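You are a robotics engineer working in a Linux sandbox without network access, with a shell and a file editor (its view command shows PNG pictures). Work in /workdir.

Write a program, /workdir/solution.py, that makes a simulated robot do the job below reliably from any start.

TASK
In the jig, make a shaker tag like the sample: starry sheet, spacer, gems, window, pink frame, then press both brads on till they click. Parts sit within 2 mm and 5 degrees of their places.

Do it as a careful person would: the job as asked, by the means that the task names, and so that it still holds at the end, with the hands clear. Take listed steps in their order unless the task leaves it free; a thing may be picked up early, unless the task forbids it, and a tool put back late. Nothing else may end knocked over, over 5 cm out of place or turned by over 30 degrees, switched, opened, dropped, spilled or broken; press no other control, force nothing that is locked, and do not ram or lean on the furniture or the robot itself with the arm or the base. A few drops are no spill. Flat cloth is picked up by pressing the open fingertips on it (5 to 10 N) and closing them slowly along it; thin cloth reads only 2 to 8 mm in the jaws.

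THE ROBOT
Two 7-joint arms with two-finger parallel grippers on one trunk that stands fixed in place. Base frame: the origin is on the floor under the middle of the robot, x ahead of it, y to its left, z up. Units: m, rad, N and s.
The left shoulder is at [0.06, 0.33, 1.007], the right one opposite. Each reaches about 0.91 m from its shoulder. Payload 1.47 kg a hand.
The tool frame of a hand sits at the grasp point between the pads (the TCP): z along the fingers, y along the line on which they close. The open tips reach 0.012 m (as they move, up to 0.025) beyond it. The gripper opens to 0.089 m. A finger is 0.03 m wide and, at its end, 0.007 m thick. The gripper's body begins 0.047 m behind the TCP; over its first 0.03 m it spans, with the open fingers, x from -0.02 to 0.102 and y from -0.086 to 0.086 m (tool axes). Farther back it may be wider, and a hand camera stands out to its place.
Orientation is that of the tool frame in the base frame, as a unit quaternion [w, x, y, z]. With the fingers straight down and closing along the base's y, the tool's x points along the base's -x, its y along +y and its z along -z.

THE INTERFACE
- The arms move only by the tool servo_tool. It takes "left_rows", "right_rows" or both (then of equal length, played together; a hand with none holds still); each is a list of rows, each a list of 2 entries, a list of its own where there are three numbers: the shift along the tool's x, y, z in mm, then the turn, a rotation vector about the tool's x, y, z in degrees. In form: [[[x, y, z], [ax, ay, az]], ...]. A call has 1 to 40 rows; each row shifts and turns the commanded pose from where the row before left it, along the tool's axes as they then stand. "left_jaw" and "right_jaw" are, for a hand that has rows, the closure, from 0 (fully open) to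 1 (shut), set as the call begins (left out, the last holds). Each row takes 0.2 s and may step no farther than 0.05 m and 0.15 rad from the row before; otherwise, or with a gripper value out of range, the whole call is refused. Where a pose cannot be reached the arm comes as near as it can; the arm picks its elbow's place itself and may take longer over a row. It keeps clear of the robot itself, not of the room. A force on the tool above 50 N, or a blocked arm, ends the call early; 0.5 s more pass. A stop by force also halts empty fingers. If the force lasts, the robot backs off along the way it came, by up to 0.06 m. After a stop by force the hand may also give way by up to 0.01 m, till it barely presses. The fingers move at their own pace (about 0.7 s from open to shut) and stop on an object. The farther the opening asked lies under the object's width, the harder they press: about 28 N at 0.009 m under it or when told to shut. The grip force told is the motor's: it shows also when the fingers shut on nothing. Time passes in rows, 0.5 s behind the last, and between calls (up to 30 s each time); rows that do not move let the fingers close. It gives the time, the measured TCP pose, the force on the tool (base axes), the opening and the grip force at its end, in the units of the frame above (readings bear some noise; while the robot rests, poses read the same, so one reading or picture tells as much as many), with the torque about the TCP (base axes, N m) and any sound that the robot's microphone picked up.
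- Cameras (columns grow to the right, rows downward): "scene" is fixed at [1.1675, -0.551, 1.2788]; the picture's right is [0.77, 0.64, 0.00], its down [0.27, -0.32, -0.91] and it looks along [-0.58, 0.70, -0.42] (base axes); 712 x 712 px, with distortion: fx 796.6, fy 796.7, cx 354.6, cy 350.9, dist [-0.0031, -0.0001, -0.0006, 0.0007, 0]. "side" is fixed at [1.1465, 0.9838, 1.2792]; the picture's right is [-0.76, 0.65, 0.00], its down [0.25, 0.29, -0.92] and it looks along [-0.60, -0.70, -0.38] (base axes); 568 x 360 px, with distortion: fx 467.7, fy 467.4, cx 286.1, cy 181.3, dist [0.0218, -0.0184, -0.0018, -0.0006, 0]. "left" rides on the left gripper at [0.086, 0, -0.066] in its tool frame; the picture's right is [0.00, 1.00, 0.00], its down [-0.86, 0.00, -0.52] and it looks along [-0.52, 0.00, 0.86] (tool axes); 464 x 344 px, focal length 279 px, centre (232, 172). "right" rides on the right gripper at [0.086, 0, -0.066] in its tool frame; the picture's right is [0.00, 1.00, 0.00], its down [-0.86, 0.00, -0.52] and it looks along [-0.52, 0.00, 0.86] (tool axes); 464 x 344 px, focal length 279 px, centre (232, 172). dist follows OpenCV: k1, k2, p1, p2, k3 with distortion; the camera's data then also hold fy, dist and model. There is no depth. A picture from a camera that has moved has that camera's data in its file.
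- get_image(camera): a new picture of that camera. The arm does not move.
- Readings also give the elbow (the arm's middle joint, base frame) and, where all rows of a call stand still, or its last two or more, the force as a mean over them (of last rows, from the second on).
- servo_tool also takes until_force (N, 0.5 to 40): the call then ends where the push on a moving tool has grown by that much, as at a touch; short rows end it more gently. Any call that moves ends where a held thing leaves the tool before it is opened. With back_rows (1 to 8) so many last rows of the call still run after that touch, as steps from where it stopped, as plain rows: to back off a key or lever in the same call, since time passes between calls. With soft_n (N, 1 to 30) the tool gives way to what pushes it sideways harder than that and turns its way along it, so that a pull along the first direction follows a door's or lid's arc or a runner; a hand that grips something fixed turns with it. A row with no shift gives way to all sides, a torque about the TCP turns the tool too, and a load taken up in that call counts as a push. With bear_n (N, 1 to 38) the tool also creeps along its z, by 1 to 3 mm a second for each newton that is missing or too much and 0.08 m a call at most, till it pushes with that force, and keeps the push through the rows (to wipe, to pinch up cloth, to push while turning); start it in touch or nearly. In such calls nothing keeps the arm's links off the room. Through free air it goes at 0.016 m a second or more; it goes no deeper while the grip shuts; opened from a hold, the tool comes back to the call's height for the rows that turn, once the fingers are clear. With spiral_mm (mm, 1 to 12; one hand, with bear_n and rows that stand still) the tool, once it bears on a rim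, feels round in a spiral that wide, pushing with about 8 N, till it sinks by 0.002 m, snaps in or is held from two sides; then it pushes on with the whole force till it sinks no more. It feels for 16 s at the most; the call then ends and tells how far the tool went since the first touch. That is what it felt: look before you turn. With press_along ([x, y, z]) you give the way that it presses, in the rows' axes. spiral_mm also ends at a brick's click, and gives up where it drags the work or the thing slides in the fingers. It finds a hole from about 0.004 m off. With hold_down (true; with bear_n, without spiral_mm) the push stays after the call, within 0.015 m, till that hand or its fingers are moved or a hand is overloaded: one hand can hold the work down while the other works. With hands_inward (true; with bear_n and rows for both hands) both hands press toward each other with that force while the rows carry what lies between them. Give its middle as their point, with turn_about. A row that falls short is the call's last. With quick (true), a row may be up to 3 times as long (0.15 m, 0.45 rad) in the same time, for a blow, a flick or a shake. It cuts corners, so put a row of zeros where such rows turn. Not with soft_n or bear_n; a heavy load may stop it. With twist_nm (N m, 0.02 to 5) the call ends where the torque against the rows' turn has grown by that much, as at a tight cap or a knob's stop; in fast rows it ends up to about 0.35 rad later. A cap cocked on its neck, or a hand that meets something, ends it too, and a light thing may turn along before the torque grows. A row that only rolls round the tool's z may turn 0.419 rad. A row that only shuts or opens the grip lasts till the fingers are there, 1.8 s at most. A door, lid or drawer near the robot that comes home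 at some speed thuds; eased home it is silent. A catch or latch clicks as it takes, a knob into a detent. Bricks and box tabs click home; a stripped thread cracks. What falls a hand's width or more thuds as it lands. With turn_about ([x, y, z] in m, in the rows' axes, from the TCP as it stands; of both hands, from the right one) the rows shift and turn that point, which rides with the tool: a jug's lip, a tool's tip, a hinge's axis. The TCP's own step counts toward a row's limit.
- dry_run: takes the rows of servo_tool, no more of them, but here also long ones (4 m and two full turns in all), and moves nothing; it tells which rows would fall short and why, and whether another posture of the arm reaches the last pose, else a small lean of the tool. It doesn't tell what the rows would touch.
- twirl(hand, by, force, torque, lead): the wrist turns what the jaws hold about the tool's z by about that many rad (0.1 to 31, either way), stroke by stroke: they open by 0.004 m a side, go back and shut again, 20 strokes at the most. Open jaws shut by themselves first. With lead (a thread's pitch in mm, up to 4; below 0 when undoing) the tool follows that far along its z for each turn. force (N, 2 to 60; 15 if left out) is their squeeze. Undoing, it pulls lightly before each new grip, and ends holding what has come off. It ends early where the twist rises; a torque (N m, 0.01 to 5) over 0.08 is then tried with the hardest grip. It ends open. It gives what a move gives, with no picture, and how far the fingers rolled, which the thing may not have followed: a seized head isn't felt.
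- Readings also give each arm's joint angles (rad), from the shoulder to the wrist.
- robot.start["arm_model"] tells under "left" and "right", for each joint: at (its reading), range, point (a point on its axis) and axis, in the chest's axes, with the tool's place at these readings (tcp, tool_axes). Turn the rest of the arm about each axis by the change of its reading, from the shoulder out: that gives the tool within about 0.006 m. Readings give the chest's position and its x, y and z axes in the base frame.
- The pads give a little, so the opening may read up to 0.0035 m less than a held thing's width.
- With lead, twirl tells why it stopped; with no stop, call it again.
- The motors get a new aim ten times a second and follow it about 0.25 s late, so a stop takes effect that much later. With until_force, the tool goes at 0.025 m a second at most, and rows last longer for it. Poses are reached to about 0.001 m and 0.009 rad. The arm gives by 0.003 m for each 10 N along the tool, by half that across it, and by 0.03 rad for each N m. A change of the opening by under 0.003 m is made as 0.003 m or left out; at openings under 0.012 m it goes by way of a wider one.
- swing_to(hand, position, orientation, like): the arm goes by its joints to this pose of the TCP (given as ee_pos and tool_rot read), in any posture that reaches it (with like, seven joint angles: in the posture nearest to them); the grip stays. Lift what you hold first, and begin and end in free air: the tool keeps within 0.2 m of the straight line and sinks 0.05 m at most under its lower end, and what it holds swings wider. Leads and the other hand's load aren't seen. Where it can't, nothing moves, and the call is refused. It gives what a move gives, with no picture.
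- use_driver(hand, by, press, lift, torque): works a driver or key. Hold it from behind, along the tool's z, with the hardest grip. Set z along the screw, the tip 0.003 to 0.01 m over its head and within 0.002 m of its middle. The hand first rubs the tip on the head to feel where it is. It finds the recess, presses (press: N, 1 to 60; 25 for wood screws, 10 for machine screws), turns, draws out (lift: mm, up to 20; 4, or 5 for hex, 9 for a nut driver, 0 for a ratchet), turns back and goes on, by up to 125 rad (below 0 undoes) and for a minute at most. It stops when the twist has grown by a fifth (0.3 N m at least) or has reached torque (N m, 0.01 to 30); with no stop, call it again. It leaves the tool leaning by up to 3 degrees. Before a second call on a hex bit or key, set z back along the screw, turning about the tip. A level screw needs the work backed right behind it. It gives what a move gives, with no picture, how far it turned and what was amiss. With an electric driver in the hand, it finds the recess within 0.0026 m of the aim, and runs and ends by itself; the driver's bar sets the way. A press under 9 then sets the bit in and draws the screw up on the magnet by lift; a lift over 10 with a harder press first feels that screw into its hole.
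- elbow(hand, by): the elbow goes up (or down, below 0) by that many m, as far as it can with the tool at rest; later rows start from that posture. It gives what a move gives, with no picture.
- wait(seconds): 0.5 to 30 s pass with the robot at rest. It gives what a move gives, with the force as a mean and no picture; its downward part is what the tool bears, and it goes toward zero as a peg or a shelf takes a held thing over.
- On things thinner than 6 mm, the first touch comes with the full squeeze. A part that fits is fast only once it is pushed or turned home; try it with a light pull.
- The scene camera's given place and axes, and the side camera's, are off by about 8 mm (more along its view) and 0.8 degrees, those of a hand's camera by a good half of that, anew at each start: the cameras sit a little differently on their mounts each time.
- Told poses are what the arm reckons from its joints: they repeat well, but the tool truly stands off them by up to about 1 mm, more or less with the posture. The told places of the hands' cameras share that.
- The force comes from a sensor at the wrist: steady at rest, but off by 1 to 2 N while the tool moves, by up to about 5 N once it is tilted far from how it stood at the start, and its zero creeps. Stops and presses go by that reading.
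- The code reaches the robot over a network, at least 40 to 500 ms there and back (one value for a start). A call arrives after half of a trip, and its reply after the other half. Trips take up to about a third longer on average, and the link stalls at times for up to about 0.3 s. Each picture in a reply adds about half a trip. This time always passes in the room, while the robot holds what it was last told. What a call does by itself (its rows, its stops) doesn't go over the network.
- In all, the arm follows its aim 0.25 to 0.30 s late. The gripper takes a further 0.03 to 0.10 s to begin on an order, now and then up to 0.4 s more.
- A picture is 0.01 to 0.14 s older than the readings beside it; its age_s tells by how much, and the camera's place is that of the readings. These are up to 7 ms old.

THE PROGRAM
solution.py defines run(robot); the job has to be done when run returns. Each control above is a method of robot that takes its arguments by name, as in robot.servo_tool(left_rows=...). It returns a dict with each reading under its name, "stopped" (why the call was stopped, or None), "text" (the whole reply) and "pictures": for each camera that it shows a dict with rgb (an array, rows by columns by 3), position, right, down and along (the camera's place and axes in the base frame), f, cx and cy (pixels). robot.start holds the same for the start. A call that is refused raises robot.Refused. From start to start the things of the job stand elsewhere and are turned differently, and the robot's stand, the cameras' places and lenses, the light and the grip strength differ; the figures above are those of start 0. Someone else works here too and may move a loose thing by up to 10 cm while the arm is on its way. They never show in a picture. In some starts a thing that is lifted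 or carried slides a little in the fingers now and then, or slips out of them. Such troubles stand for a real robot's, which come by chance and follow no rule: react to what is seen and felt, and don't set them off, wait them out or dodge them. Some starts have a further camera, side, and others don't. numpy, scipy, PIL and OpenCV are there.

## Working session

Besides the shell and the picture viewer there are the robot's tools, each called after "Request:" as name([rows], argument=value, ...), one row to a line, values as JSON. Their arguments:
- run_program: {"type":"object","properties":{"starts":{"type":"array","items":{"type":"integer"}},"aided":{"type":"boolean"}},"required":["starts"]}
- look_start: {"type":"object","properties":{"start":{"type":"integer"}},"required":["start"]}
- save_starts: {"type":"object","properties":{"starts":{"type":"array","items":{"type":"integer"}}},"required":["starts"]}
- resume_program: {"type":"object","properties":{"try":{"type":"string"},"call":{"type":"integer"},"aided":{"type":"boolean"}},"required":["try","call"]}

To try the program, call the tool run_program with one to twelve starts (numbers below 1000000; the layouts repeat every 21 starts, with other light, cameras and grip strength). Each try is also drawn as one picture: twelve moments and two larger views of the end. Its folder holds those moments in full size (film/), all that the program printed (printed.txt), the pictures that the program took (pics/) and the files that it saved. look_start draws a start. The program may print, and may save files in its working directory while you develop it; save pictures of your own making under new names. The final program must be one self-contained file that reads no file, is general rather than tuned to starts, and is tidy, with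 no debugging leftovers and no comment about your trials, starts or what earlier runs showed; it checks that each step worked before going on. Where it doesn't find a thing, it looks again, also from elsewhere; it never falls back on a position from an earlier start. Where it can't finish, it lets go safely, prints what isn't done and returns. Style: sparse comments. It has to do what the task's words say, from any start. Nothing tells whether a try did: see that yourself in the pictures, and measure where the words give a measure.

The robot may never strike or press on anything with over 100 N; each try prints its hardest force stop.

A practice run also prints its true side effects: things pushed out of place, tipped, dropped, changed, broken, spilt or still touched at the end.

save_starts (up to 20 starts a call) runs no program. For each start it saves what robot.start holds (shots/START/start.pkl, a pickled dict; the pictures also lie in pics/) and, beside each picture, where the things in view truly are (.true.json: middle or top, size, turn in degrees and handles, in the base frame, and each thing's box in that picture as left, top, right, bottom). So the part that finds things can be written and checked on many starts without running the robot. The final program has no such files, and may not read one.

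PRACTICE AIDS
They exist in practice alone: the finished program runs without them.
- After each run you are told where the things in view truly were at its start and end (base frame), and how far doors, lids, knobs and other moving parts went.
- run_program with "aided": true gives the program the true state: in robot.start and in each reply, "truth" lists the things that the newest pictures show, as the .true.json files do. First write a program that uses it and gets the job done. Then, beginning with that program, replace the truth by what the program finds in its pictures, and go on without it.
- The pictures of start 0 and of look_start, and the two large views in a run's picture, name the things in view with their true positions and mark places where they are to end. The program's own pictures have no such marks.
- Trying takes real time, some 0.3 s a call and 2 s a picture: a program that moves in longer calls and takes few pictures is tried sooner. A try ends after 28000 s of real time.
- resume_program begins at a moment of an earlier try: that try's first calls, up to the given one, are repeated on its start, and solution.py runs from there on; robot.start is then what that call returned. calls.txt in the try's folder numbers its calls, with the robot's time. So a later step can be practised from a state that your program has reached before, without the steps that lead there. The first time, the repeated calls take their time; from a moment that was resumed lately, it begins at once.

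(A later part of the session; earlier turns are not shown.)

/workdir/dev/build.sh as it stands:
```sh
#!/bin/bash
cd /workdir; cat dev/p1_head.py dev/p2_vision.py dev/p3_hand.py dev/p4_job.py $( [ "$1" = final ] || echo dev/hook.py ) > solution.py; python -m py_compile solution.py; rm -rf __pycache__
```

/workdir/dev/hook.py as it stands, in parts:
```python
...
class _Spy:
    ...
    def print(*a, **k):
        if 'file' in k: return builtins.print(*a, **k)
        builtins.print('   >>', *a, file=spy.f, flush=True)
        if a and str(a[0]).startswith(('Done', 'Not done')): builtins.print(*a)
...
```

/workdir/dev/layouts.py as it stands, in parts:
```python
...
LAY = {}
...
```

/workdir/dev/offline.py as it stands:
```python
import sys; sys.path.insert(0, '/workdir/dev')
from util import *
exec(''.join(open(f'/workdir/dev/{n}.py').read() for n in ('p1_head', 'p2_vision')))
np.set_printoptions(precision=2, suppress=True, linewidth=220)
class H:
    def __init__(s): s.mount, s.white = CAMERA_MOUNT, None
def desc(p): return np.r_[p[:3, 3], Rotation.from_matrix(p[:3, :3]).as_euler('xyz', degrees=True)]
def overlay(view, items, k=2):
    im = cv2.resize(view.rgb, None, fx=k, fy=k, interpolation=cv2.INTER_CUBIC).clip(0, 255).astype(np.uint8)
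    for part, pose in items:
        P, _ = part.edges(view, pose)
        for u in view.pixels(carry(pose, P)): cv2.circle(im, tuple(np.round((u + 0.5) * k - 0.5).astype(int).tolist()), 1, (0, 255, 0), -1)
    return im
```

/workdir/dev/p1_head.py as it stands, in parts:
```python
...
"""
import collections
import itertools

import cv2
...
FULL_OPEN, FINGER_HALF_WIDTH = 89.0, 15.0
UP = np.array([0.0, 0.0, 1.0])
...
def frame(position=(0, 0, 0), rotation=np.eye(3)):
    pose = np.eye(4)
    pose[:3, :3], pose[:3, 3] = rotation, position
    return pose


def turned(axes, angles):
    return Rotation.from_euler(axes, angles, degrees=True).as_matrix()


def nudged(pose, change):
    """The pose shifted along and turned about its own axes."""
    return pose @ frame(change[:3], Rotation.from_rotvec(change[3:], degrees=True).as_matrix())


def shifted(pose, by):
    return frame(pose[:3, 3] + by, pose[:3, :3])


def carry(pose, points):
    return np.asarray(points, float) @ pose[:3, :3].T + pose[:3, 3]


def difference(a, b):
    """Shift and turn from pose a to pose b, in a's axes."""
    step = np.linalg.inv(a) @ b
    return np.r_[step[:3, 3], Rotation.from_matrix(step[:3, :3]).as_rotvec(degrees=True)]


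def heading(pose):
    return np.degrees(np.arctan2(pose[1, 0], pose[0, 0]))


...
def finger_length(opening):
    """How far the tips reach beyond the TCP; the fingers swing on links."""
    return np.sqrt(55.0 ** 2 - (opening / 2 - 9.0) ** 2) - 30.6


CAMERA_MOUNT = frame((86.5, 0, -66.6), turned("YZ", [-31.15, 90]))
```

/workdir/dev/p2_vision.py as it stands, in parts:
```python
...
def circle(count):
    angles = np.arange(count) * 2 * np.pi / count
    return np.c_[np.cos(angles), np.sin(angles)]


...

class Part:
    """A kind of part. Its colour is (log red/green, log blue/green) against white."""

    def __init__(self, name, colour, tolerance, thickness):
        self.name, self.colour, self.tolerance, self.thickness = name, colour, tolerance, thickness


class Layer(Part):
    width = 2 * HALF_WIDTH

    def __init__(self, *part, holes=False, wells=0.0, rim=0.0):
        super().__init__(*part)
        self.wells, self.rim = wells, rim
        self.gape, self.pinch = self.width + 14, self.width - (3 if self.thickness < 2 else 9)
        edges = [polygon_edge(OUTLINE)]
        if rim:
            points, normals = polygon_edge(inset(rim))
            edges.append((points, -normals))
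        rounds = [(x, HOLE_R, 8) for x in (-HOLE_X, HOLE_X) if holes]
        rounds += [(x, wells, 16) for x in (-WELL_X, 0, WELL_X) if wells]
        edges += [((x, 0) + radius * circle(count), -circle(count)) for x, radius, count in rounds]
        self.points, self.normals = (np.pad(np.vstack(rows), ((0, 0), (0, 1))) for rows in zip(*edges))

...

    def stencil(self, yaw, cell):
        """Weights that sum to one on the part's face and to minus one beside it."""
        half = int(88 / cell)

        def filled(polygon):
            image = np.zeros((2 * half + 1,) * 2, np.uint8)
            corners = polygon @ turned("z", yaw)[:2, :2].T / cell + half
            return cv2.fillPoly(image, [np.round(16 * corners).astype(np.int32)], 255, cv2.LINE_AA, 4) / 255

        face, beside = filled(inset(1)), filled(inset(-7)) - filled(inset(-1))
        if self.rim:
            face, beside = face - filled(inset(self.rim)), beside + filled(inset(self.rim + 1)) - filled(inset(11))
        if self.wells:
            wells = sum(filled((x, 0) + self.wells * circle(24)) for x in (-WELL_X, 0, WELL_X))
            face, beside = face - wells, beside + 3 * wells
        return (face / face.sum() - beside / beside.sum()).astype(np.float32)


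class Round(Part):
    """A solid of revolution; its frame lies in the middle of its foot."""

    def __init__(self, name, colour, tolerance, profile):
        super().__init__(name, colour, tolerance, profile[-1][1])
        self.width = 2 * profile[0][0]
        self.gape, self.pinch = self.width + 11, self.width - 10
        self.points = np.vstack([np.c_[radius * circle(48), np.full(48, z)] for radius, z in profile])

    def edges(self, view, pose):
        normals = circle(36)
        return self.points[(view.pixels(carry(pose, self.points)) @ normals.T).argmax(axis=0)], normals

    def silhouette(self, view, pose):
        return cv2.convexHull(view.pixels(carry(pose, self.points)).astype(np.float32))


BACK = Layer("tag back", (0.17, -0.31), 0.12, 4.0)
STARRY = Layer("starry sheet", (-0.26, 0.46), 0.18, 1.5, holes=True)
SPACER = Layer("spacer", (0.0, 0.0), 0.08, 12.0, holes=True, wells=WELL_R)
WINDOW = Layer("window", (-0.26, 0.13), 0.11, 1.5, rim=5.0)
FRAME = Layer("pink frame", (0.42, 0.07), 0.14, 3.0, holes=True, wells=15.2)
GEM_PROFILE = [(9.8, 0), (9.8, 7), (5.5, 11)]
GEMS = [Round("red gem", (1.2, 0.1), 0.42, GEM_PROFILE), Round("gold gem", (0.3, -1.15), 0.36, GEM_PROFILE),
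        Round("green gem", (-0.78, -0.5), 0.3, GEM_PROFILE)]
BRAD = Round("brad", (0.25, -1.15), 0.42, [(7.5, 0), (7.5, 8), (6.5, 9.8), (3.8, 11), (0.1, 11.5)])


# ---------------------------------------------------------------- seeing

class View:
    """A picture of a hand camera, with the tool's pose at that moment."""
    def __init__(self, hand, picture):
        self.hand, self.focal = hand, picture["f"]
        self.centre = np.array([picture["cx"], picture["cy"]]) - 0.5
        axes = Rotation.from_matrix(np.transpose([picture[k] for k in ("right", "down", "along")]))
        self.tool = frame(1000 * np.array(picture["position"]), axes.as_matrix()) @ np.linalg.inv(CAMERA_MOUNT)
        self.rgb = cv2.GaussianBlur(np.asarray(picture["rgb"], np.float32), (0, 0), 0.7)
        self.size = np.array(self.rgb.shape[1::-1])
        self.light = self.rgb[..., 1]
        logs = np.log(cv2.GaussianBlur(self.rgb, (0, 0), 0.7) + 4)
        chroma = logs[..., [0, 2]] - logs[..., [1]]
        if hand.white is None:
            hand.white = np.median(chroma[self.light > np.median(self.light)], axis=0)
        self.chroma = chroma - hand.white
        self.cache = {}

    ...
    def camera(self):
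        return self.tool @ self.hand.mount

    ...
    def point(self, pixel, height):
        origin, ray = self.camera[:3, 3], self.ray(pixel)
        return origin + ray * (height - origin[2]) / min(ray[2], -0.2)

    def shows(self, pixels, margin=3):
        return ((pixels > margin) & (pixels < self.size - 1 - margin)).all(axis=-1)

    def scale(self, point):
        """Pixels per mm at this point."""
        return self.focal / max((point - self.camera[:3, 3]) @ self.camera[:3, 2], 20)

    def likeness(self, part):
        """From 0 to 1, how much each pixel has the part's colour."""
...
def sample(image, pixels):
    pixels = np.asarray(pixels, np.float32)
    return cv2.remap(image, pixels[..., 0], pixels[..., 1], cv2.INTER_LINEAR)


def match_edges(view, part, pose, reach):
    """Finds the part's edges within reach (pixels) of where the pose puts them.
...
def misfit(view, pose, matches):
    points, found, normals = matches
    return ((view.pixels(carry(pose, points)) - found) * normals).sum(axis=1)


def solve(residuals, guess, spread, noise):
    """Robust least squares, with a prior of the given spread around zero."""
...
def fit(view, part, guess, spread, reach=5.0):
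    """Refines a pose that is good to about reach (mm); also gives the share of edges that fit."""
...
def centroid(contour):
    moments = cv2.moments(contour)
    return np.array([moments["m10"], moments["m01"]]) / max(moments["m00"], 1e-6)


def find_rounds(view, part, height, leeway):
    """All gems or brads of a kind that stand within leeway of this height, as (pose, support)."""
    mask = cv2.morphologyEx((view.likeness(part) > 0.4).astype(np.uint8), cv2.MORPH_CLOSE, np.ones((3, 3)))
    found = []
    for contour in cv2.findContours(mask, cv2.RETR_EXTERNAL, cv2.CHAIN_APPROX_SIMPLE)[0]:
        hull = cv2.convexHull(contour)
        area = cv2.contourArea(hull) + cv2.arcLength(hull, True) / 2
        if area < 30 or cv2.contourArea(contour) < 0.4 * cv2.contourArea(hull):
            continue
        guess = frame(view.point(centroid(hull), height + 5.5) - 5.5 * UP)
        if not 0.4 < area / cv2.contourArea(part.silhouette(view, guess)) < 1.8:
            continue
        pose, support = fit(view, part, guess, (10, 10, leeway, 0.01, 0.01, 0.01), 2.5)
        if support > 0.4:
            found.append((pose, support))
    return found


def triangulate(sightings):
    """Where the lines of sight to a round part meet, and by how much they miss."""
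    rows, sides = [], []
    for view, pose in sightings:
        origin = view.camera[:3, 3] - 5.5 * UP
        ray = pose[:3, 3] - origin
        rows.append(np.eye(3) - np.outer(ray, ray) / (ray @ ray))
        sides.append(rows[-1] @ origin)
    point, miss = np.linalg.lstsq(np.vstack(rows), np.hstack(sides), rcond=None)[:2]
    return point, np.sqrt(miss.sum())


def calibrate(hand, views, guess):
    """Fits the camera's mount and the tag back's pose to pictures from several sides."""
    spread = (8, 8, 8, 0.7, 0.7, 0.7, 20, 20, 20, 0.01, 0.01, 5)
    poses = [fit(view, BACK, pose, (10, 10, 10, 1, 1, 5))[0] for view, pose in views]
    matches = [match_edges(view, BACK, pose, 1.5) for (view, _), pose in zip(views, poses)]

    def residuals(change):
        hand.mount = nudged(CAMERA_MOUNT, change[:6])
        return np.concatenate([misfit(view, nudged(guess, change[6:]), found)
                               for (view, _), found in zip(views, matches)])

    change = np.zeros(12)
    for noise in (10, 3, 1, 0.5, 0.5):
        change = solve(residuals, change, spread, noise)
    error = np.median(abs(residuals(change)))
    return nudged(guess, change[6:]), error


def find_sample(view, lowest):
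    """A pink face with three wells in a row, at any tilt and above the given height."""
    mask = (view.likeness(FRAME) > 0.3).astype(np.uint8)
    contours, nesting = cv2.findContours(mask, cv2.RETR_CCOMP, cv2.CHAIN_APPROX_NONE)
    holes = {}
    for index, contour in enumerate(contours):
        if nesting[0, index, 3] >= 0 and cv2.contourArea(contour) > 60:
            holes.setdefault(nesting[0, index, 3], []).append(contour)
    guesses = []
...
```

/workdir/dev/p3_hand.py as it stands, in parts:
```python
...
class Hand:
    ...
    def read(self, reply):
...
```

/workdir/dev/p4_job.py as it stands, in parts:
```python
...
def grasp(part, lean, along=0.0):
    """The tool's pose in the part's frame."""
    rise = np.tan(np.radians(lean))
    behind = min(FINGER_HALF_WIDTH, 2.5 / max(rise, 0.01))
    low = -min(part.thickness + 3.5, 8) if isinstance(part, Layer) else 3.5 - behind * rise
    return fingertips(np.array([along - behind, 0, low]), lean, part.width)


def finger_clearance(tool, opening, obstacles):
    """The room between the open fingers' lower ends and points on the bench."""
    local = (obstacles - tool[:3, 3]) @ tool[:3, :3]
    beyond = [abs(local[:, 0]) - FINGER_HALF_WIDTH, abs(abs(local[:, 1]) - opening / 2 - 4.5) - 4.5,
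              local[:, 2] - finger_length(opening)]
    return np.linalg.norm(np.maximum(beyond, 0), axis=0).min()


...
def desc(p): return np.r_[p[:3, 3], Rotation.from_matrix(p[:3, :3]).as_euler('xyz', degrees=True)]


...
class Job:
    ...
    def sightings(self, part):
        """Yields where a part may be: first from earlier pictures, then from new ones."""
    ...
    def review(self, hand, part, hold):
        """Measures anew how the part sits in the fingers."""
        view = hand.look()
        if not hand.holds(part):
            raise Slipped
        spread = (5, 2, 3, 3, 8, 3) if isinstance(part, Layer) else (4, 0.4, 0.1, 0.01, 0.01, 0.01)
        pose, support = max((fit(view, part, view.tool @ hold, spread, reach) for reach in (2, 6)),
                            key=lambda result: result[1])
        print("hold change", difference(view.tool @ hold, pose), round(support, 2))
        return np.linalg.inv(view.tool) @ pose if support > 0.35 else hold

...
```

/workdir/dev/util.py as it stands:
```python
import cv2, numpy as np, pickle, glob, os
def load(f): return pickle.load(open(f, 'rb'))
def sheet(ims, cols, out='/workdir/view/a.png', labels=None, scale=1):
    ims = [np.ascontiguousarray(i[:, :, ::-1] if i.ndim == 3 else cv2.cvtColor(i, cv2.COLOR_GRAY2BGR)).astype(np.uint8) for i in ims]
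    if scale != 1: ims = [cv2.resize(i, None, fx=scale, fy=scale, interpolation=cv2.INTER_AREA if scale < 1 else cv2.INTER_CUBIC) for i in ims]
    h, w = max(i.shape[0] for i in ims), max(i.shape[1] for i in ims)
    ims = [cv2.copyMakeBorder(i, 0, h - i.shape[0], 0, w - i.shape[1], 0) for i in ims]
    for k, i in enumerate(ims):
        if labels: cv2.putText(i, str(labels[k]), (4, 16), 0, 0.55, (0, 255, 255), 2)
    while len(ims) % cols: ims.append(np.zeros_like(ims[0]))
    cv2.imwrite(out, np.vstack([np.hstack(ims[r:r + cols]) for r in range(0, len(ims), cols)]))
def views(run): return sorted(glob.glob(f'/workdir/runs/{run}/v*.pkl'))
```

View /workdir/view/a.png

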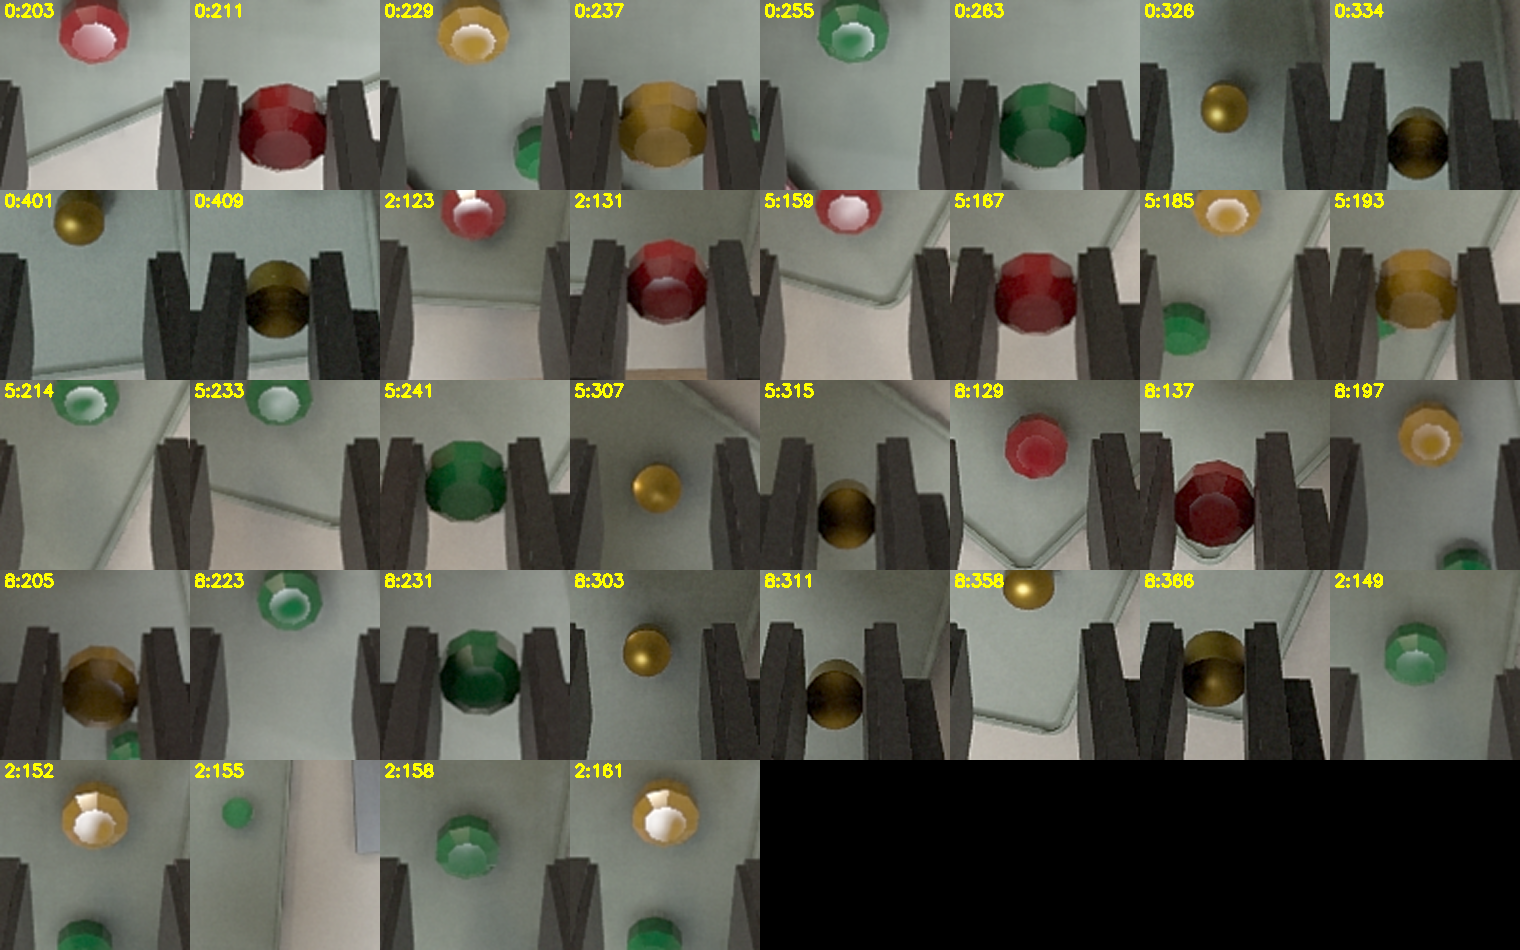

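```bash
cd /workdir/dev && cp p2_vision.py old_p2.txt && cp p4_job.py old_p4.txt && python - <<'E'
s=open('p2_vision.py').read()

# Round: outline instead of edges
a=s.index('class Round(Part):'); b=s.index('BACK = Layer(')
s=s[:a]+'''class Round(Part):
    """A solid of revolution; its frame lies in the middle of its foot."""

    def __init__(self, name, colour, tolerance, profile):
        super().__init__(name, colour, tolerance, profile[-1][1])
        self.width, self.shoulder = 2 * profile[0][0], profile[1][1] * UP
        self.gape, self.pinch = self.width + 11, self.width - 10
        self.points = np.vstack([np.c_[radius * circle(48), np.full(48, z)] for radius, z in profile])

    def outline(self, view, pose):
        """Pixels on the outlines of the whole and of its head, and their outward normals."""
        pixels, normals = view.pixels(carry(pose, self.points)), circle(36)
        rims = [some[(some @ normals.T).argmax(axis=0)] for some in (pixels, pixels[48:])]
        return np.vstack(rims), np.vstack([normals, normals])


class Fingers(Shape):
    """The straight edges that the hand's camera sees of its wide open fingers."""

    def __init__(self):
        lines = [((15, 6.0, -1.05), (15, 3.3, -1.05), 5), ((11, 0.72, 0.33), (-9, 0.72, 0.33), 10),
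                 ((-16.17, 0.72, -6), (-16.17, 0.72, -20), 10), ((15, 7.47, -11), (15, 7.47, -2), 8)]
        points = np.vstack([np.linspace(*line) for line in lines]) + (0, FULL_OPEN / 2, finger_length(FULL_OPEN))
        tangents = np.vstack([np.tile(np.subtract(b, a) / np.linalg.norm(np.subtract(b, a)), (count, 1))
                              for a, b, count in lines])
        self.points = np.vstack([points, points * (1, -1, 1)])
        self.tangents = np.vstack([tangents, tangents * (-1, 1, -1)])


FINGERS = Fingers()
'''+s[b:]
s=s.replace('''class Part:
    """A kind''','''class Shape:
    """Points on edges and the edges' directions there, with the inside on their left."""

    def edges(self, view, pose):
        """The points, and their outward normals in the picture."""
        way = view.pixels(carry(pose, self.points + 0.1 * self.tangents)) - view.pixels(carry(pose, self.points))
        return self.points, way[:, ::-1] * (-1, 1) / np.linalg.norm(way, axis=1)[:, None]


class Part:
    """A kind''')
s=s.replace('class Layer(Part):','class Layer(Part, Shape):')
a=s.index('        self.points, self.normals = (np.pad'); b=s.index('    def stencil')
s=s[:a]+'''        self.points, normals = (np.pad(np.vstack(rows), ((0, 0), (0, 1))) for rows in zip(*edges))
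        self.tangents = np.cross(UP, normals)

'''+s[b:]
s=s.replace('self.thickness < 2 else','self.thickness < 3 else').replace('0.18, 1.5, holes','0.18, 2.0, holes').replace('0.11, 1.5, rim','0.11, 2.0, rim')
s=s.replace('''        self.light = self.rgb[..., 1]
''','''        self.light, self.logs = self.rgb[..., 1], np.log(self.rgb + 8)
''')

a=s.index('def find_rounds('); b=s.index('def triangulate(')
s=s[:a]+'''def pinpoint(view, part, guess, reach):
    """Slides a round part's outline, by up to reach (mm), to where the contrast across it is best."""
    outline, normals = part.outline(view, guess)
    tangents = normals[:, ::-1] * (-1, 1)
    shift = np.zeros(2)
    for step, count in ((1.0, int(reach * view.scale(guess[:3, 3])) + 1), (0.2, 5)):
        shifts = shift + step * (np.array(list(np.ndindex(2 * count + 1, 2 * count + 1))) - count)
        pixels = outline + shifts[:, None]
        across, along = (np.linalg.norm(sample(view.logs, pixels + way) - sample(view.logs, pixels - way), axis=2)
                         for way in (normals, tangents))
        best = (np.sqrt(across) - np.sqrt(along)).mean(axis=1).argmax()
        shift = shifts[best]
    head = guess[:3, 3] + part.shoulder
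    pose = shifted(guess, view.point(view.pixels(head)[0] + shift, head[2]) - head)
    return pose, np.mean((across[best] > 0.08 + 1.5 * along[best]) & view.shows(pixels[best]))


def colouring(view, part, pose):
    """How much more the part's colour shows within its outline than around it."""
    outline, _ = part.outline(view, pose)
    middle = outline.mean(axis=0)
    rings = sample(view.likeness(part), middle + np.array([0.65, 0.8, 1.35, 1.5])[:, None, None] * (outline - middle))
    return rings[:2].mean() - rings[2:].mean()


def find_rounds(view, part, height, near=None):
    """All gems or brads of a kind that stand at about this height, the clearest first."""
    mask = cv2.morphologyEx((view.likeness(part) > 0.4).astype(np.uint8), cv2.MORPH_CLOSE, np.ones((3, 3)))
    guesses = [] if near is None else [near]
    for contour in cv2.findContours(mask, cv2.RETR_EXTERNAL, cv2.CHAIN_APPROX_SIMPLE)[0]:
        hull = cv2.convexHull(contour)
        area = cv2.contourArea(hull) + cv2.arcLength(hull, True) / 2
        guess = frame(view.point(centroid(hull), height + 6) - 6 * UP)
        if area > 30 and 0.3 < area / (np.pi * (view.scale(guess[:3, 3]) * part.width / 2) ** 2) < 2.4:
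            guesses.append(guess)
    rivals = [other for other in GEMS + [BRAD] if np.linalg.norm(np.subtract(other.colour, part.colour)) < 0.2]
    found = []
    for guess in guesses:
        fits = {other: pinpoint(view, other, guess, 4) for other in rivals}
        pose, support = fits[part]
        if support >= max(0.4, *(result[1] for result in fits.values())) and colouring(view, part, pose) > 0.2:
            found.append((pose, support))
    return sorted(found, key=lambda result: -result[1])


'''+s[b:]

a=s.index('def calibrate('); b=s.index('def find_sample(')
s=s[:a]+'''def calibrate(hand, sightings):
    """Fits the camera's mount and the level tag back's pose to pictures from several sides.

    The fingertips, which stay dark in all pictures, give the camera's offset.
    Also gives the share of their edges that fit.
    """
    blend = copy.copy(sightings[0][0])
    blend.rgb = np.max([view.rgb for view, _ in sightings], axis=0)
    blend.cache = {FINGERS: np.clip(2 - 2.5 * blend.rgb[..., 1] / np.median(blend.rgb[..., 1]), 0, 1)}
    fingers, support = fit(blend, FINGERS, blend.tool, (8, 8, 8, 0.5, 0.5, 0.5), 9)
    matches = match_edges(blend, FINGERS, fingers, 1.5)
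    seen = [np.linalg.inv(view.camera) @ pose for view, pose in sightings]
    guess = frame(sightings[0][1][:3, 3], turned("z", heading(sightings[0][1])))

    def residuals(change):
        hand.mount = nudged(CAMERA_MOUNT, change[:6])
        errors = [difference(nudged(guess, change[6:]), view.camera @ pose) / (0.7, 0.7, 0.7, 0.35, 0.35, 0.2)
                  for (view, _), pose in zip(sightings, seen)]
        return np.concatenate(errors + [misfit(blend, blend.tool, matches) / 0.5])

    change = np.zeros(12)
    for noise in (30, 5, 1.5):
        change = solve(residuals, change, (8, 8, 8, 0.7, 0.7, 0.7, 50, 50, 50, 0.01, 0.01, 9), noise)
    residuals(change)
    return nudged(guess, change[6:]), support


'''+s[b:]
s=s.replace('origin = view.camera[:3, 3] - 5.5 * UP','origin = view.camera[:3, 3] - 7 * UP')
open('p2_vision.py','w').write(s)
h=open('p1_head.py').read().replace('import collections\n','import collections\nimport copy\n'); open('p1_head.py','w').write(h)
E
cat > t8.py <<'E'
from offline import *
MOUNT={}
for run,s,got,white in load('/tmp/cal.pkl'):
    if not run.startswith('015'): continue
    h=H(); h.white=white
    vs=[View(h,p) for p,_ in got]
    back,sup=calibrate(h,[(v,pose) for v,(_,pose) in zip(vs,got)])
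    print(run,s,difference(CAMERA_MOUNT,h.mount),desc(back),sup)
    MOUNT[run,s]=(h.mount,white,back)
pickle.dump(MOUNT,open('/tmp/mount.pkl','wb'))
E
python t8.py
cat > t9.py <<'E'
from offline import *
from layouts import LAY
import time
M=load('/tmp/mount.pkl')
ims=[];lab=[];t0=time.time()
for run in ['015_start0','015_start2','015_start5','015_start8']:
    L=LAY[int(run[9:])%21]; miss=0; hit=0; errs=[]
    for f in views(run):
        p=load(f); h=H(); h.mount,h.white,_=M[run,p['side']]
        v=View(h,p); n=int(f[-7:-4])
        for part in GEMS+[BRAD]:
            T=[np.array(c)*1000 for c in (L['brads'] if part is BRAD else [L[part.name]['centre']])]
            for pose,s in find_rounds(v,part,763):
                e=min((pose[:2,3]-t[:2] for t in T),key=np.linalg.norm)
                if np.linalg.norm(e)<6: hit+=1; errs.append(np.r_[e,s,colouring(v,part,pose)])
                else:
                    u=v.pixels(pose[:3,3]+6*UP)[0]
                    ims.append(cv2.getRectSubPix(v.rgb,(60,60),tuple(u.tolist()))); lab.append('%s%d %s%.1f'%(run[-1],n,part.name[:2],s))
    errs=np.array(errs); print(run,hit,errs.mean(0),errs.std(0),np.percentile(errs[:,2:],10,axis=0))
print(len(ims),time.time()-t0)
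sheet([(255*(i/255).clip(0,1)**0.7) for i in ims[:120]],15,labels=lab,scale=1.7)
E
python t9.py
```

```text
015_start0 left [ 0.22 -2.25  2.89  0.48  0.08 -0.26] [691.19 119.49 770.44   0.     0.    -0.09] 0.9696969696969697
015_start0 right [ 1.58  0.08 -0.94 -0.03  0.14  0.37] [689.76 119.12 771.25  -0.    -0.     0.12] 1.0
015_start2 left [-0.77  2.5  -5.32  0.13  0.08 -0.35] [740.3  171.14 769.87  -0.     0.    -0.04] 1.0
015_start2 right [-1.74  2.53 -9.03  0.37  0.25 -0.06] [740.99 169.91 770.99   0.     0.     0.01] 1.0
015_start5 left [ 1.83  0.37 -3.07 -0.18  0.17  0.25] [689.73 168.57 770.64  -0.     0.     0.05] 1.0
015_start5 right [ 3.66 -1.15 -2.34 -0.24 -0.03  0.23] [689.79 168.64 770.94  -0.     0.     0.  ] 1.0
015_start8 left [-0.65 -0.21 -3.94 -0.45 -0.34 -0.16] [741.07 -30.36 770.83   0.    -0.    -0.04] 1.0
015_start8 right [ 4.27  2.59 -3.83  0.35  0.3  -0.04] [740.27 -31.84 771.03   0.     0.    -0.12] 1.0
015_start0 41 [ 0.38 -0.81  0.85  0.69] [0.83 1.54 0.17 0.16] [0.54 0.5 ]
015_start2 110 [0.64 1.02 0.9  0.64] [0.68 0.84 0.11 0.15] [0.8  0.42]
015_start5 52 [-0.3  -1.02  0.91  0.73] [0.54 0.61 0.1  0.13] [0.79 0.53]
015_start8 101 [ 0.3  -0.48  0.89  0.67] [0.87 0.98 0.14 0.17] [0.69 0.43]
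427 8.750019311904907
```

View /workdir/view/a.png

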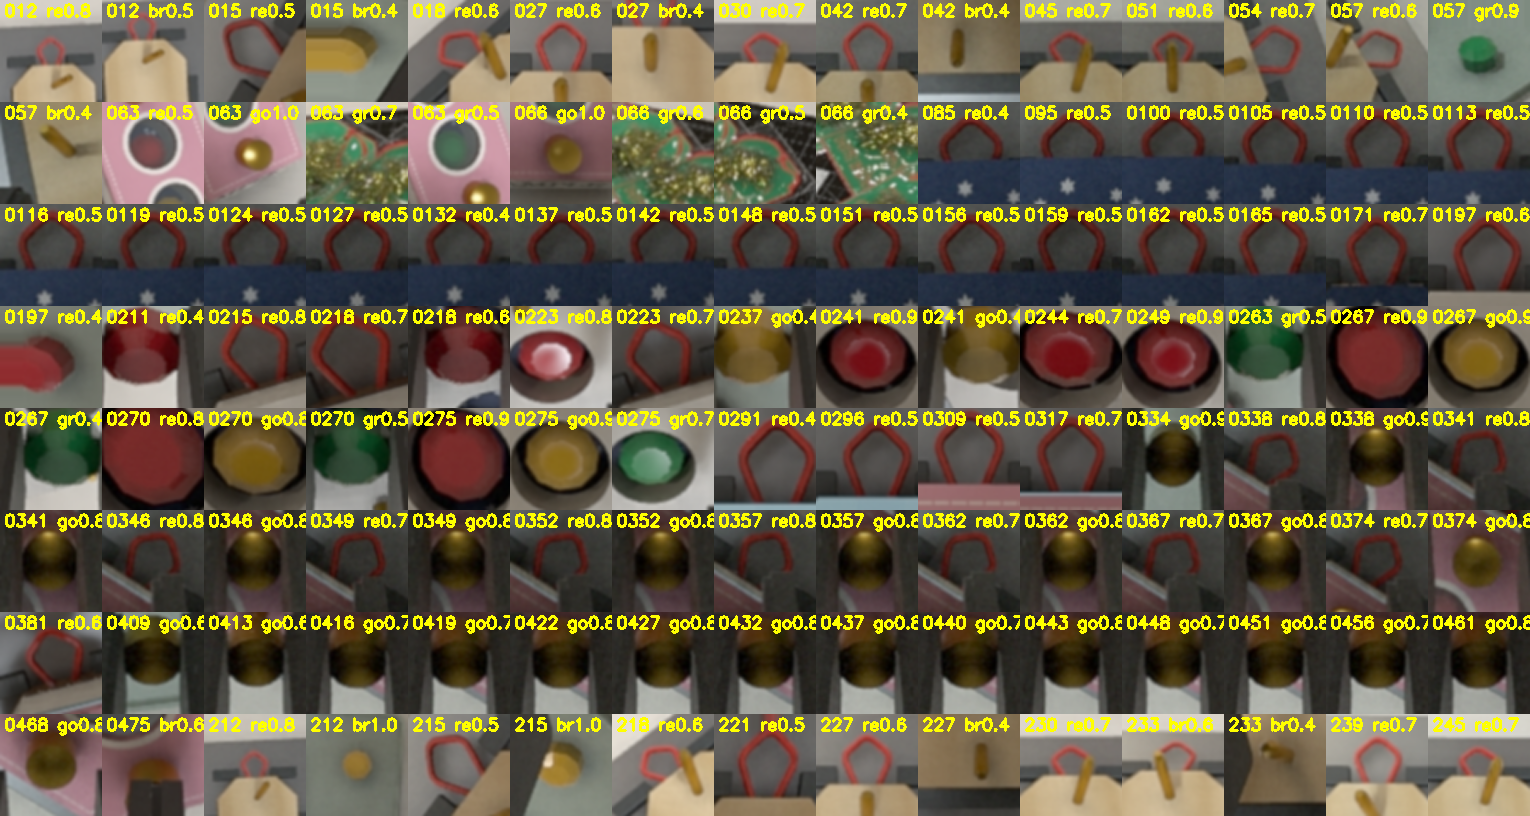

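```bash
cd /workdir/dev && python - <<'E'
s=open('p2_vision.py').read()
a=s.index('def colouring('); b=s.index('def find_rounds(')
s=s[:a]+'''def looks_like(view, part, pose):
    """Whether the outline is filled with the part's colour, or a glint, and stands out by it."""
    outline, _ = part.outline(view, pose)
    middle = outline.mean(axis=0)
    rings = middle + np.array([0.2, 0.4, 0.6, 0.8, 1.35, 1.5])[:, None, None] * (outline - middle)
    like, light = sample(view.likeness(part), rings), sample(view.light, rings)
    filled = (like[:4] > 0.3) | (light[:4] > 1.15 * np.median(light[4:]))
    return view.shows(outline, 0).all() and filled.mean() > 0.7 and like[2:4].mean() > like[4:].mean() + 0.2


'''+s[b:]
s=s.replace("max(0.4, *(result[1] for result in fits.values())) and colouring(view, part, pose) > 0.2","max(0.5, *(result[1] for result in fits.values())) and looks_like(view, part, pose)")
open('p2_vision.py','w').write(s)
E
cat > t9.py <<'E'
from offline import *
from layouts import LAY
import time
M=load('/tmp/mount.pkl')
ims=[];lab=[];t0=time.time(); mi=[];ml=[]
for run in ['015_start0','015_start2','015_start5','015_start8']:
    L=LAY[int(run[9:])%21]; hit=0; errs=[]
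    put={}
    for l in open(f'/workdir/runs/{run}/log.txt'):
        if l[0].isdigit(): n=int(l.split()[0])
        for part in GEMS+[BRAD]:
            if 'PUT '+part.name in l: put.setdefault(part,n)
    for f in views(run):
        p=load(f); h=H(); h.mount,h.white,_=M[run,p['side']]
        v=View(h,p); n=int(f[-7:-4])
        for part in GEMS+[BRAD]:
            if n>put.get(part,999): continue
            T=[np.array(c)*1000 for c in (L['brads'] if part is BRAD else [L[part.name]['centre']])]
            F=find_rounds(v,part,763)
            for t in T:
                u=v.pixels(t)[0]
                if v.shows(u,20) and not any(np.linalg.norm(q[:2,3]-t[:2])<8 for q,_ in F):
                    c=cv2.getRectSubPix(v.rgb,(60,60),tuple(u.tolist()))
                    if c[22:38,22:38].std(axis=2).mean()>6: mi.append(c); ml.append('M%s%d %s'%(run[-1],n,part.name[:2]))
            for pose,s in F:
                e=min((pose[:2,3]-t[:2] for t in T),key=np.linalg.norm)
                if np.linalg.norm(e)<8: hit+=1; errs.append(np.r_[e,s])
                elif s<0.99 or part is not BRAD:
                    u=v.pixels(pose[:3,3]+6*UP)[0]
                    ims.append(cv2.getRectSubPix(v.rgb,(60,60),tuple(u.tolist()))); lab.append('%s%d %s%.1f'%(run[-1],n,part.name[:2],s))
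    errs=np.array(errs); print(run,hit,errs.mean(0),errs.std(0),np.percentile(errs[:,2:],10,axis=0))
print(len(ims),len(mi),time.time()-t0)
sheet([(255*(i/255).clip(0,1)**0.7) for i in ims[:45]+mi[:75]],15,labels=lab[:45]+ml[:75],scale=1.7)
E
python t9.py
```

```text
015_start0 27 [ 0.47 -0.51  0.93] [0.75 1.4  0.07] [0.86]
015_start2 82 [0.54 1.17 0.92] [0.56 0.63 0.08] [0.83]
015_start5 44 [-0.31 -1.13  0.94] [0.54 0.58 0.06] [0.86]
015_start8 80 [ 0.38 -0.37  0.92] [0.71 0.91 0.1 ] [0.83]
24 58 5.826504468917847
```

View /workdir/view/a.png

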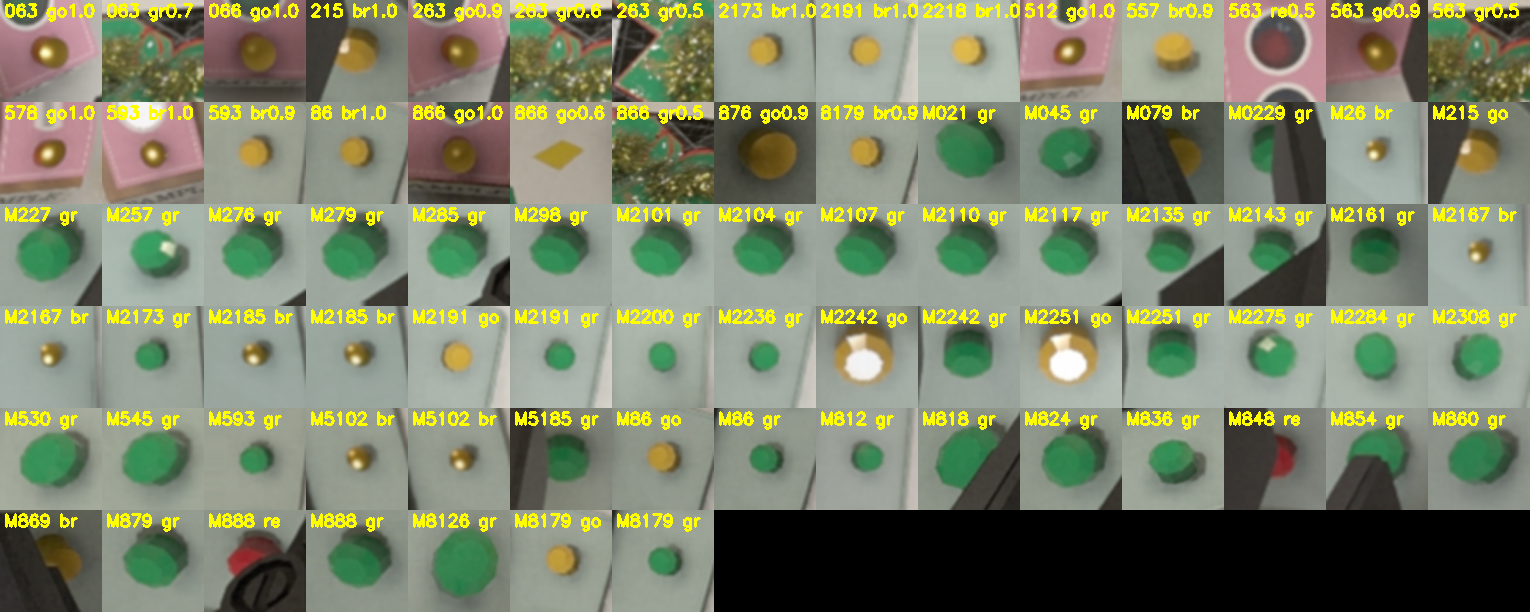

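```bash
cd /workdir/dev && cat > t10.py <<'E'
from offline import *
from layouts import LAY
M=load('/tmp/mount.pkl')
for st,n,pi in [(0,21,2),(2,27,2),(2,76,2),(2,173,2),(2,275,2),(5,30,2),(8,24,2),(8,126,2),(2,242,1),(2,251,1),(2,6,3),(2,185,3),(5,102,3),(8,6,1),(2,191,1)]:
    run=f'015_start{st}'; p=load(f'/workdir/runs/{run}/v{n:03d}.pkl'); h=H(); h.mount,h.white,_=M[run,p['side']]
    v=View(h,p); part=(GEMS+[BRAD])[pi]; L=LAY[st]
    t=np.array(list(L['brads'])[0] if part is BRAD else L[part.name]['centre'])*1000; t[2]=763
    pose,s=pinpoint(v,part,frame(t),4)
    outline,_=part.outline(v,pose); middle=outline.mean(0)
    rings = middle + np.array([0.2, 0.4, 0.6, 0.8, 1.35, 1.5])[:, None, None] * (outline - middle)
    print(st,n,part.name,'sc %.1f'%v.scale(t),pose[:2,3]-t[:2],'s %.2f'%s,'rival %.2f'%pinpoint(v,BRAD if pi==1 else GEMS[1],frame(t),4)[1],sample(v.likeness(part),rings).mean(1),sample(v.chroma,rings)[:3].mean((0,1)),looks_like(v,part,pose))
E
python t10.py
```

```text
0 21 green gem sc 1.6 [ 1.44 -0.13] s 0.94 rival 0.94 [0.3  0.37 0.46 0.72 0.07 0.03] [-1.2  -0.59] False
2 27 green gem sc 1.5 [0.63 1.24] s 0.93 rival 0.93 [0.16 0.26 0.38 0.56 0.08 0.04] [-1.29 -0.59] False
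2 76 green gem sc 1.5 [0.73 1.35] s 0.93 rival 0.93 [0.32 0.35 0.46 0.63 0.08 0.07] [-1.2  -0.56] False
2 173 green gem sc 0.8 [0.73 1.29] s 0.92 rival 0.92 [0.3  0.35 0.53 0.81 0.04 0.03] [-1.2  -0.57] False
2 275 green gem sc 1.2 [0.42 0.66] s 0.93 rival 0.93 [0.26 0.27 0.31 0.66 0.03 0.02] [-1.15 -0.54] False
5 30 green gem sc 1.6 [-0.25 -0.56] s 0.89 rival 0.89 [0.2  0.26 0.4  0.6  0.05 0.03] [-1.27 -0.58] False
8 24 green gem sc 1.5 [-0.12 -0.63] s 0.96 rival 0.96 [0.17 0.27 0.38 0.54 0.05 0.03] [-1.28 -0.59] False
8 126 green gem sc 1.8 [ 0.4  -2.25] s 1.00 rival 1.00 [0.29 0.29 0.38 0.69 0.03 0.02] [-1.23 -0.59] False
2 242 gold gem sc 1.7 [0.05 1.01] s 0.94 rival 0.78 [0.   0.04 0.19 0.38 0.02 0.01] [ 0.04 -0.1 ] True
2 251 gold gem sc 1.7 [0.43 0.76] s 0.94 rival 0.81 [0.   0.06 0.19 0.35 0.01 0.  ] [ 0.04 -0.11] True
2 6 brad sc 0.8 [1.13 0.66] s 0.86 rival 0.94 [0.58 0.66 0.63 0.32 0.02 0.02] [ 0.19 -0.77] True
2 185 brad sc 0.8 [1.87 1.  ] s 0.79 rival 0.85 [0.64 0.68 0.65 0.39 0.05 0.03] [ 0.19 -0.82] True
5 102 brad sc 0.8 [ 0.49 -0.7 ] s 0.76 rival 0.88 [0.75 0.72 0.69 0.44 0.04 0.03] [ 0.21 -0.93] True
8 6 gold gem sc 0.8 [ 0.74 -0.12] s 0.92 rival 0.96 [0.96 0.96 0.92 0.65 0.01 0.01] [ 0.24 -1.18] True
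2 191 gold gem sc 0.8 [-0.59  1.38] s 0.94 rival 0.97 [0.97 0.97 0.93 0.54 0.   0.  ] [ 0.23 -1.15] True
```

```bash
cd /workdir/dev && python - <<'E'
s=open('p2_vision.py').read()
s=s.replace('Round("green gem", (-0.78, -0.5), 0.3,','Round("green gem", (-0.98, -0.54), 0.38,')
s=s.replace('''        best = (np.sqrt(across) - np.sqrt(along)).mean(axis=1).argmax()
        shift = shifts[best]
''','''        scores = (np.sqrt(across) - np.sqrt(along)).mean(axis=1)
        shift = shifts[scores.argmax()]
''')
s=s.replace('''    pose = shifted(guess, view.point(view.pixels(head)[0] + shift, head[2]) - head)
    return pose, np.mean((across[best] > 0.08 + 1.5 * along[best]) & view.shows(pixels[best]))
''','''    return shifted(guess, view.point(view.pixels(head)[0] + shift, head[2]) - head), scores.max()
''')
a=s.index('    rivals = [other'); b=s.index('def triangulate(')
s=s[:a]+'''    rival = {GEMS[1]: BRAD, BRAD: GEMS[1]}.get(part)
    found = []
    for guess in guesses:
        pose, score = pinpoint(view, part, guess, 4)
        lead = score - pinpoint(view, rival, guess, 4)[1] if rival else 0
        if score > 0.2 and looks_like(view, part, pose) and (lead >= 0 or view.scale(pose[:3, 3]) < 1.1):
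            found.append((pose, score + 2 * lead))
    return sorted(found, key=lambda result: -result[1])


'''+s[b:]
s=s.replace('(view.likeness(part) > 0.4).astype(np.uint8), cv2.MORPH_CLOSE','(view.likeness(part) > 0.3).astype(np.uint8), cv2.MORPH_CLOSE')
open('p2_vision.py','w').write(s)
E
python t10.py | cut -c1-62; sed -i "s/elif s<0.99 or part is not BRAD:/else:/; s/%s%.1f'%(run\[-1\],n,part.name\[:2\],s)/%s%d'%(run[-1],n,part.name[:2],100*s)/" t9.py; python t9.py
```

```text
0 21 green gem sc 1.6 [ 1.44 -0.13] s 0.46 rival 0.46 [0.78 0.
2 27 green gem sc 1.5 [0.63 1.24] s 0.48 rival 0.48 [0.61 0.65
2 76 green gem sc 1.5 [0.73 1.35] s 0.45 rival 0.45 [0.79 0.78
2 173 green gem sc 0.8 [0.73 1.29] s 0.57 rival 0.57 [0.77 0.7
2 275 green gem sc 1.2 [0.42 0.66] s 0.47 rival 0.47 [0.69 0.6
5 30 green gem sc 1.6 [-0.25 -0.56] s 0.46 rival 0.46 [0.67 0.
8 24 green gem sc 1.5 [-0.12 -0.63] s 0.50 rival 0.50 [0.63 0.
8 126 green gem sc 1.8 [ 0.4  -2.25] s 0.45 rival 0.45 [0.77 0
2 242 gold gem sc 1.7 [0.05 1.01] s 0.37 rival 0.37 [0.   0.04
2 251 gold gem sc 1.7 [0.43 0.76] s 0.39 rival 0.38 [0.   0.06
2 6 brad sc 0.8 [1.13 0.66] s 0.39 rival 0.33 [0.58 0.66 0.63 
2 185 brad sc 0.8 [1.87 1.  ] s 0.40 rival 0.41 [0.64 0.68 0.6
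5 102 brad sc 0.8 [ 0.49 -0.7 ] s 0.40 rival 0.38 [0.75 0.72 0
8 6 gold gem sc 0.8 [ 0.74 -0.12] s 0.51 rival 0.42 [0.96 0.96
2 191 gold gem sc 0.8 [-0.59  1.38] s 0.49 rival 0.43 [0.97 0.
015_start0 30 [ 0.46 -0.66  0.59] [0.83 1.84 0.24] [0.4]
015_start2 113 [0.65 1.04 0.57] [0.66 0.59 0.16] [0.38]
015_start5 51 [-0.28 -1.04  0.6 ] [0.53 0.6  0.2 ] [0.4]
015_start8 92 [ 0.37 -0.38  0.61] [0.71 0.89 0.22] [0.41]
56 8 6.068692684173584
```

View /workdir/view/a.png

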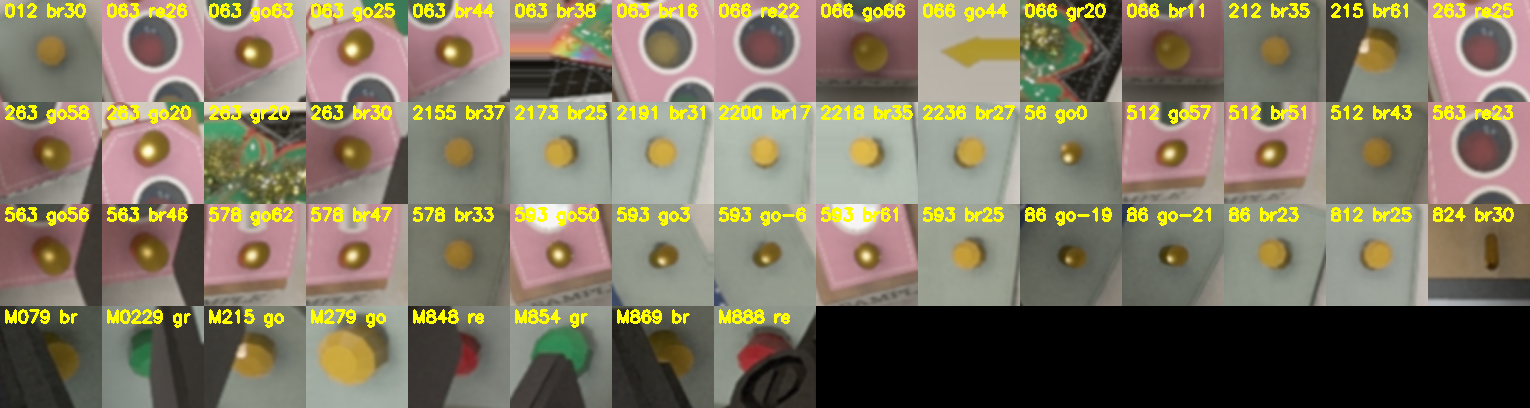

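```bash
cd /workdir/dev && sed -i 's/(lead >= 0 or view.scale(pose\[:3, 3\]) < 1.1)/lead > -0.1/; s/if score > 0.2 and/if score > 0.22 and/' p2_vision.py && cat > t11.py <<'E'
from offline import *
src=open('p4_job.py').read(); exec(src[:src.index('def finger_clearance')])
M=load('/tmp/mount.pkl')
ims=[];lab=[]
for run in ['015_start0','015_start2','015_start5','015_start8']:
    part=None
    for l in open(f'/workdir/runs/{run}/log.txt'):
        if l[0].isdigit(): n=int(l.split()[0])
        if '>> PUT' in l:
            part=next((q for q in GEMS+[BRAD] if 'PUT '+q.name in l),None); lean=int(l.split()[-1]); res=[]
            print(); print(run,part and part.name,lean,end=': ')
        if 'hold change' in l and part:
            p=load(f'/workdir/runs/{run}/v{n:03d}.pkl'); h=H(); h.mount,h.white,_=M[run,p['side']]; v=View(h,p)
            g=v.tool@np.linalg.inv(grasp(part,lean))
            pose,s=pinpoint(v,part,g,4); res.append(1)
            if len(res)<8: print('(%.1f %.1f s%.2f)'%(*difference(g,pose)[:2],s),end='')
            if (part is BRAD and len(res)<5) or (len(res)==2):
                im=cv2.resize(255*(v.rgb/255).clip(0,1)**0.6,None,fx=3,fy=3,interpolation=cv2.INTER_CUBIC).clip(0,255).astype(np.uint8)
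                o,_=part.outline(v,pose)
                for u in o: cv2.circle(im,tuple(np.round((u+.5)*3-.5).astype(int).tolist()),1,(0,255,0),-1)
                c=((o.mean(0)+.5)*3).astype(int); ims.append(im[c[1]-90:c[1]+90,c[0]-90:c[0]+90]); lab.append('%s:%d'%(run[-1],n))
sheet(ims,8,labels=lab)
E
python t11.py | grep -v None
```

```text
015_start0 red gem 0: (0.2 -0.2 s0.63)(0.1 -0.2 s0.49)(0.1 -0.1 s0.55)
015_start0 gold gem 0: (1.2 -0.2 s0.43)(0.8 -0.2 s0.46)(0.8 -0.1 s0.49)
015_start0 green gem 0: (0.7 -0.1 s0.54)(0.8 -0.2 s0.54)(0.7 0.1 s0.53)
015_start0 brad 30: (-0.3 0.1 s0.74)(-0.4 0.1 s0.52)(-0.4 0.1 s0.45)(-0.3 0.1 s0.48)(-0.3 0.1 s0.44)(-0.4 0.1 s0.44)(-0.3 0.1 s0.49)
015_start0 brad 6: (0.6 0.2 s0.63)(0.5 0.2 s0.58)(0.6 0.3 s0.52)(0.6 0.2 s0.54)(0.6 0.2 s0.52)(0.6 0.3 s0.54)(0.7 0.2 s0.51)
015_start2 red gem 6: (1.5 0.0 s0.55)(1.3 0.0 s0.46)(1.4 0.0 s0.57)
015_start5 red gem 0: (0.4 0.3 s0.63)(0.5 0.3 s0.50)(0.5 0.1 s0.53)
015_start5 gold gem 0: (1.3 -0.0 s0.39)(1.2 -0.1 s0.42)(1.7 0.1 s0.48)
015_start5 green gem 0: 
015_start5 green gem 0: (0.9 -0.1 s0.61)(1.0 -0.0 s0.53)(1.1 -0.1 s0.58)
015_start5 brad 30: (0.5 -0.1 s0.61)(0.8 -0.1 s0.44)(0.4 -0.1 s0.43)(0.5 -0.1 s0.44)(0.5 -0.0 s0.45)(0.5 -0.1 s0.45)(0.5 -0.1 s0.45)
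015_start8 red gem 18: (-0.5 0.0 s0.70)(-0.6 0.1 s0.61)(-0.5 -0.3 s0.61)
015_start8 gold gem 15: (1.1 0.5 s0.31)(0.9 -0.2 s0.46)(0.8 0.1 s0.54)
015_start8 green gem 9: (0.4 0.1 s0.58)(0.7 0.0 s0.53)(0.3 0.2 s0.55)
015_start8 brad 24: (1.1 -0.3 s0.57)(1.3 -0.0 s0.37)(1.3 -0.5 s0.37)(1.6 -0.6 s0.39)(1.8 -0.4 s0.37)(1.3 -0.6 s0.36)(1.3 -0.5 s0.38)
015_start8 brad 0: (1.1 -0.4 s0.53)(0.7 -0.1 s0.57)(0.7 0.2 s0.54)(0.8 0.1 s0.53)(0.8 -0.0 s0.54)(0.8 -0.1 s0.55)(0.8 -0.1 s0.53)
```

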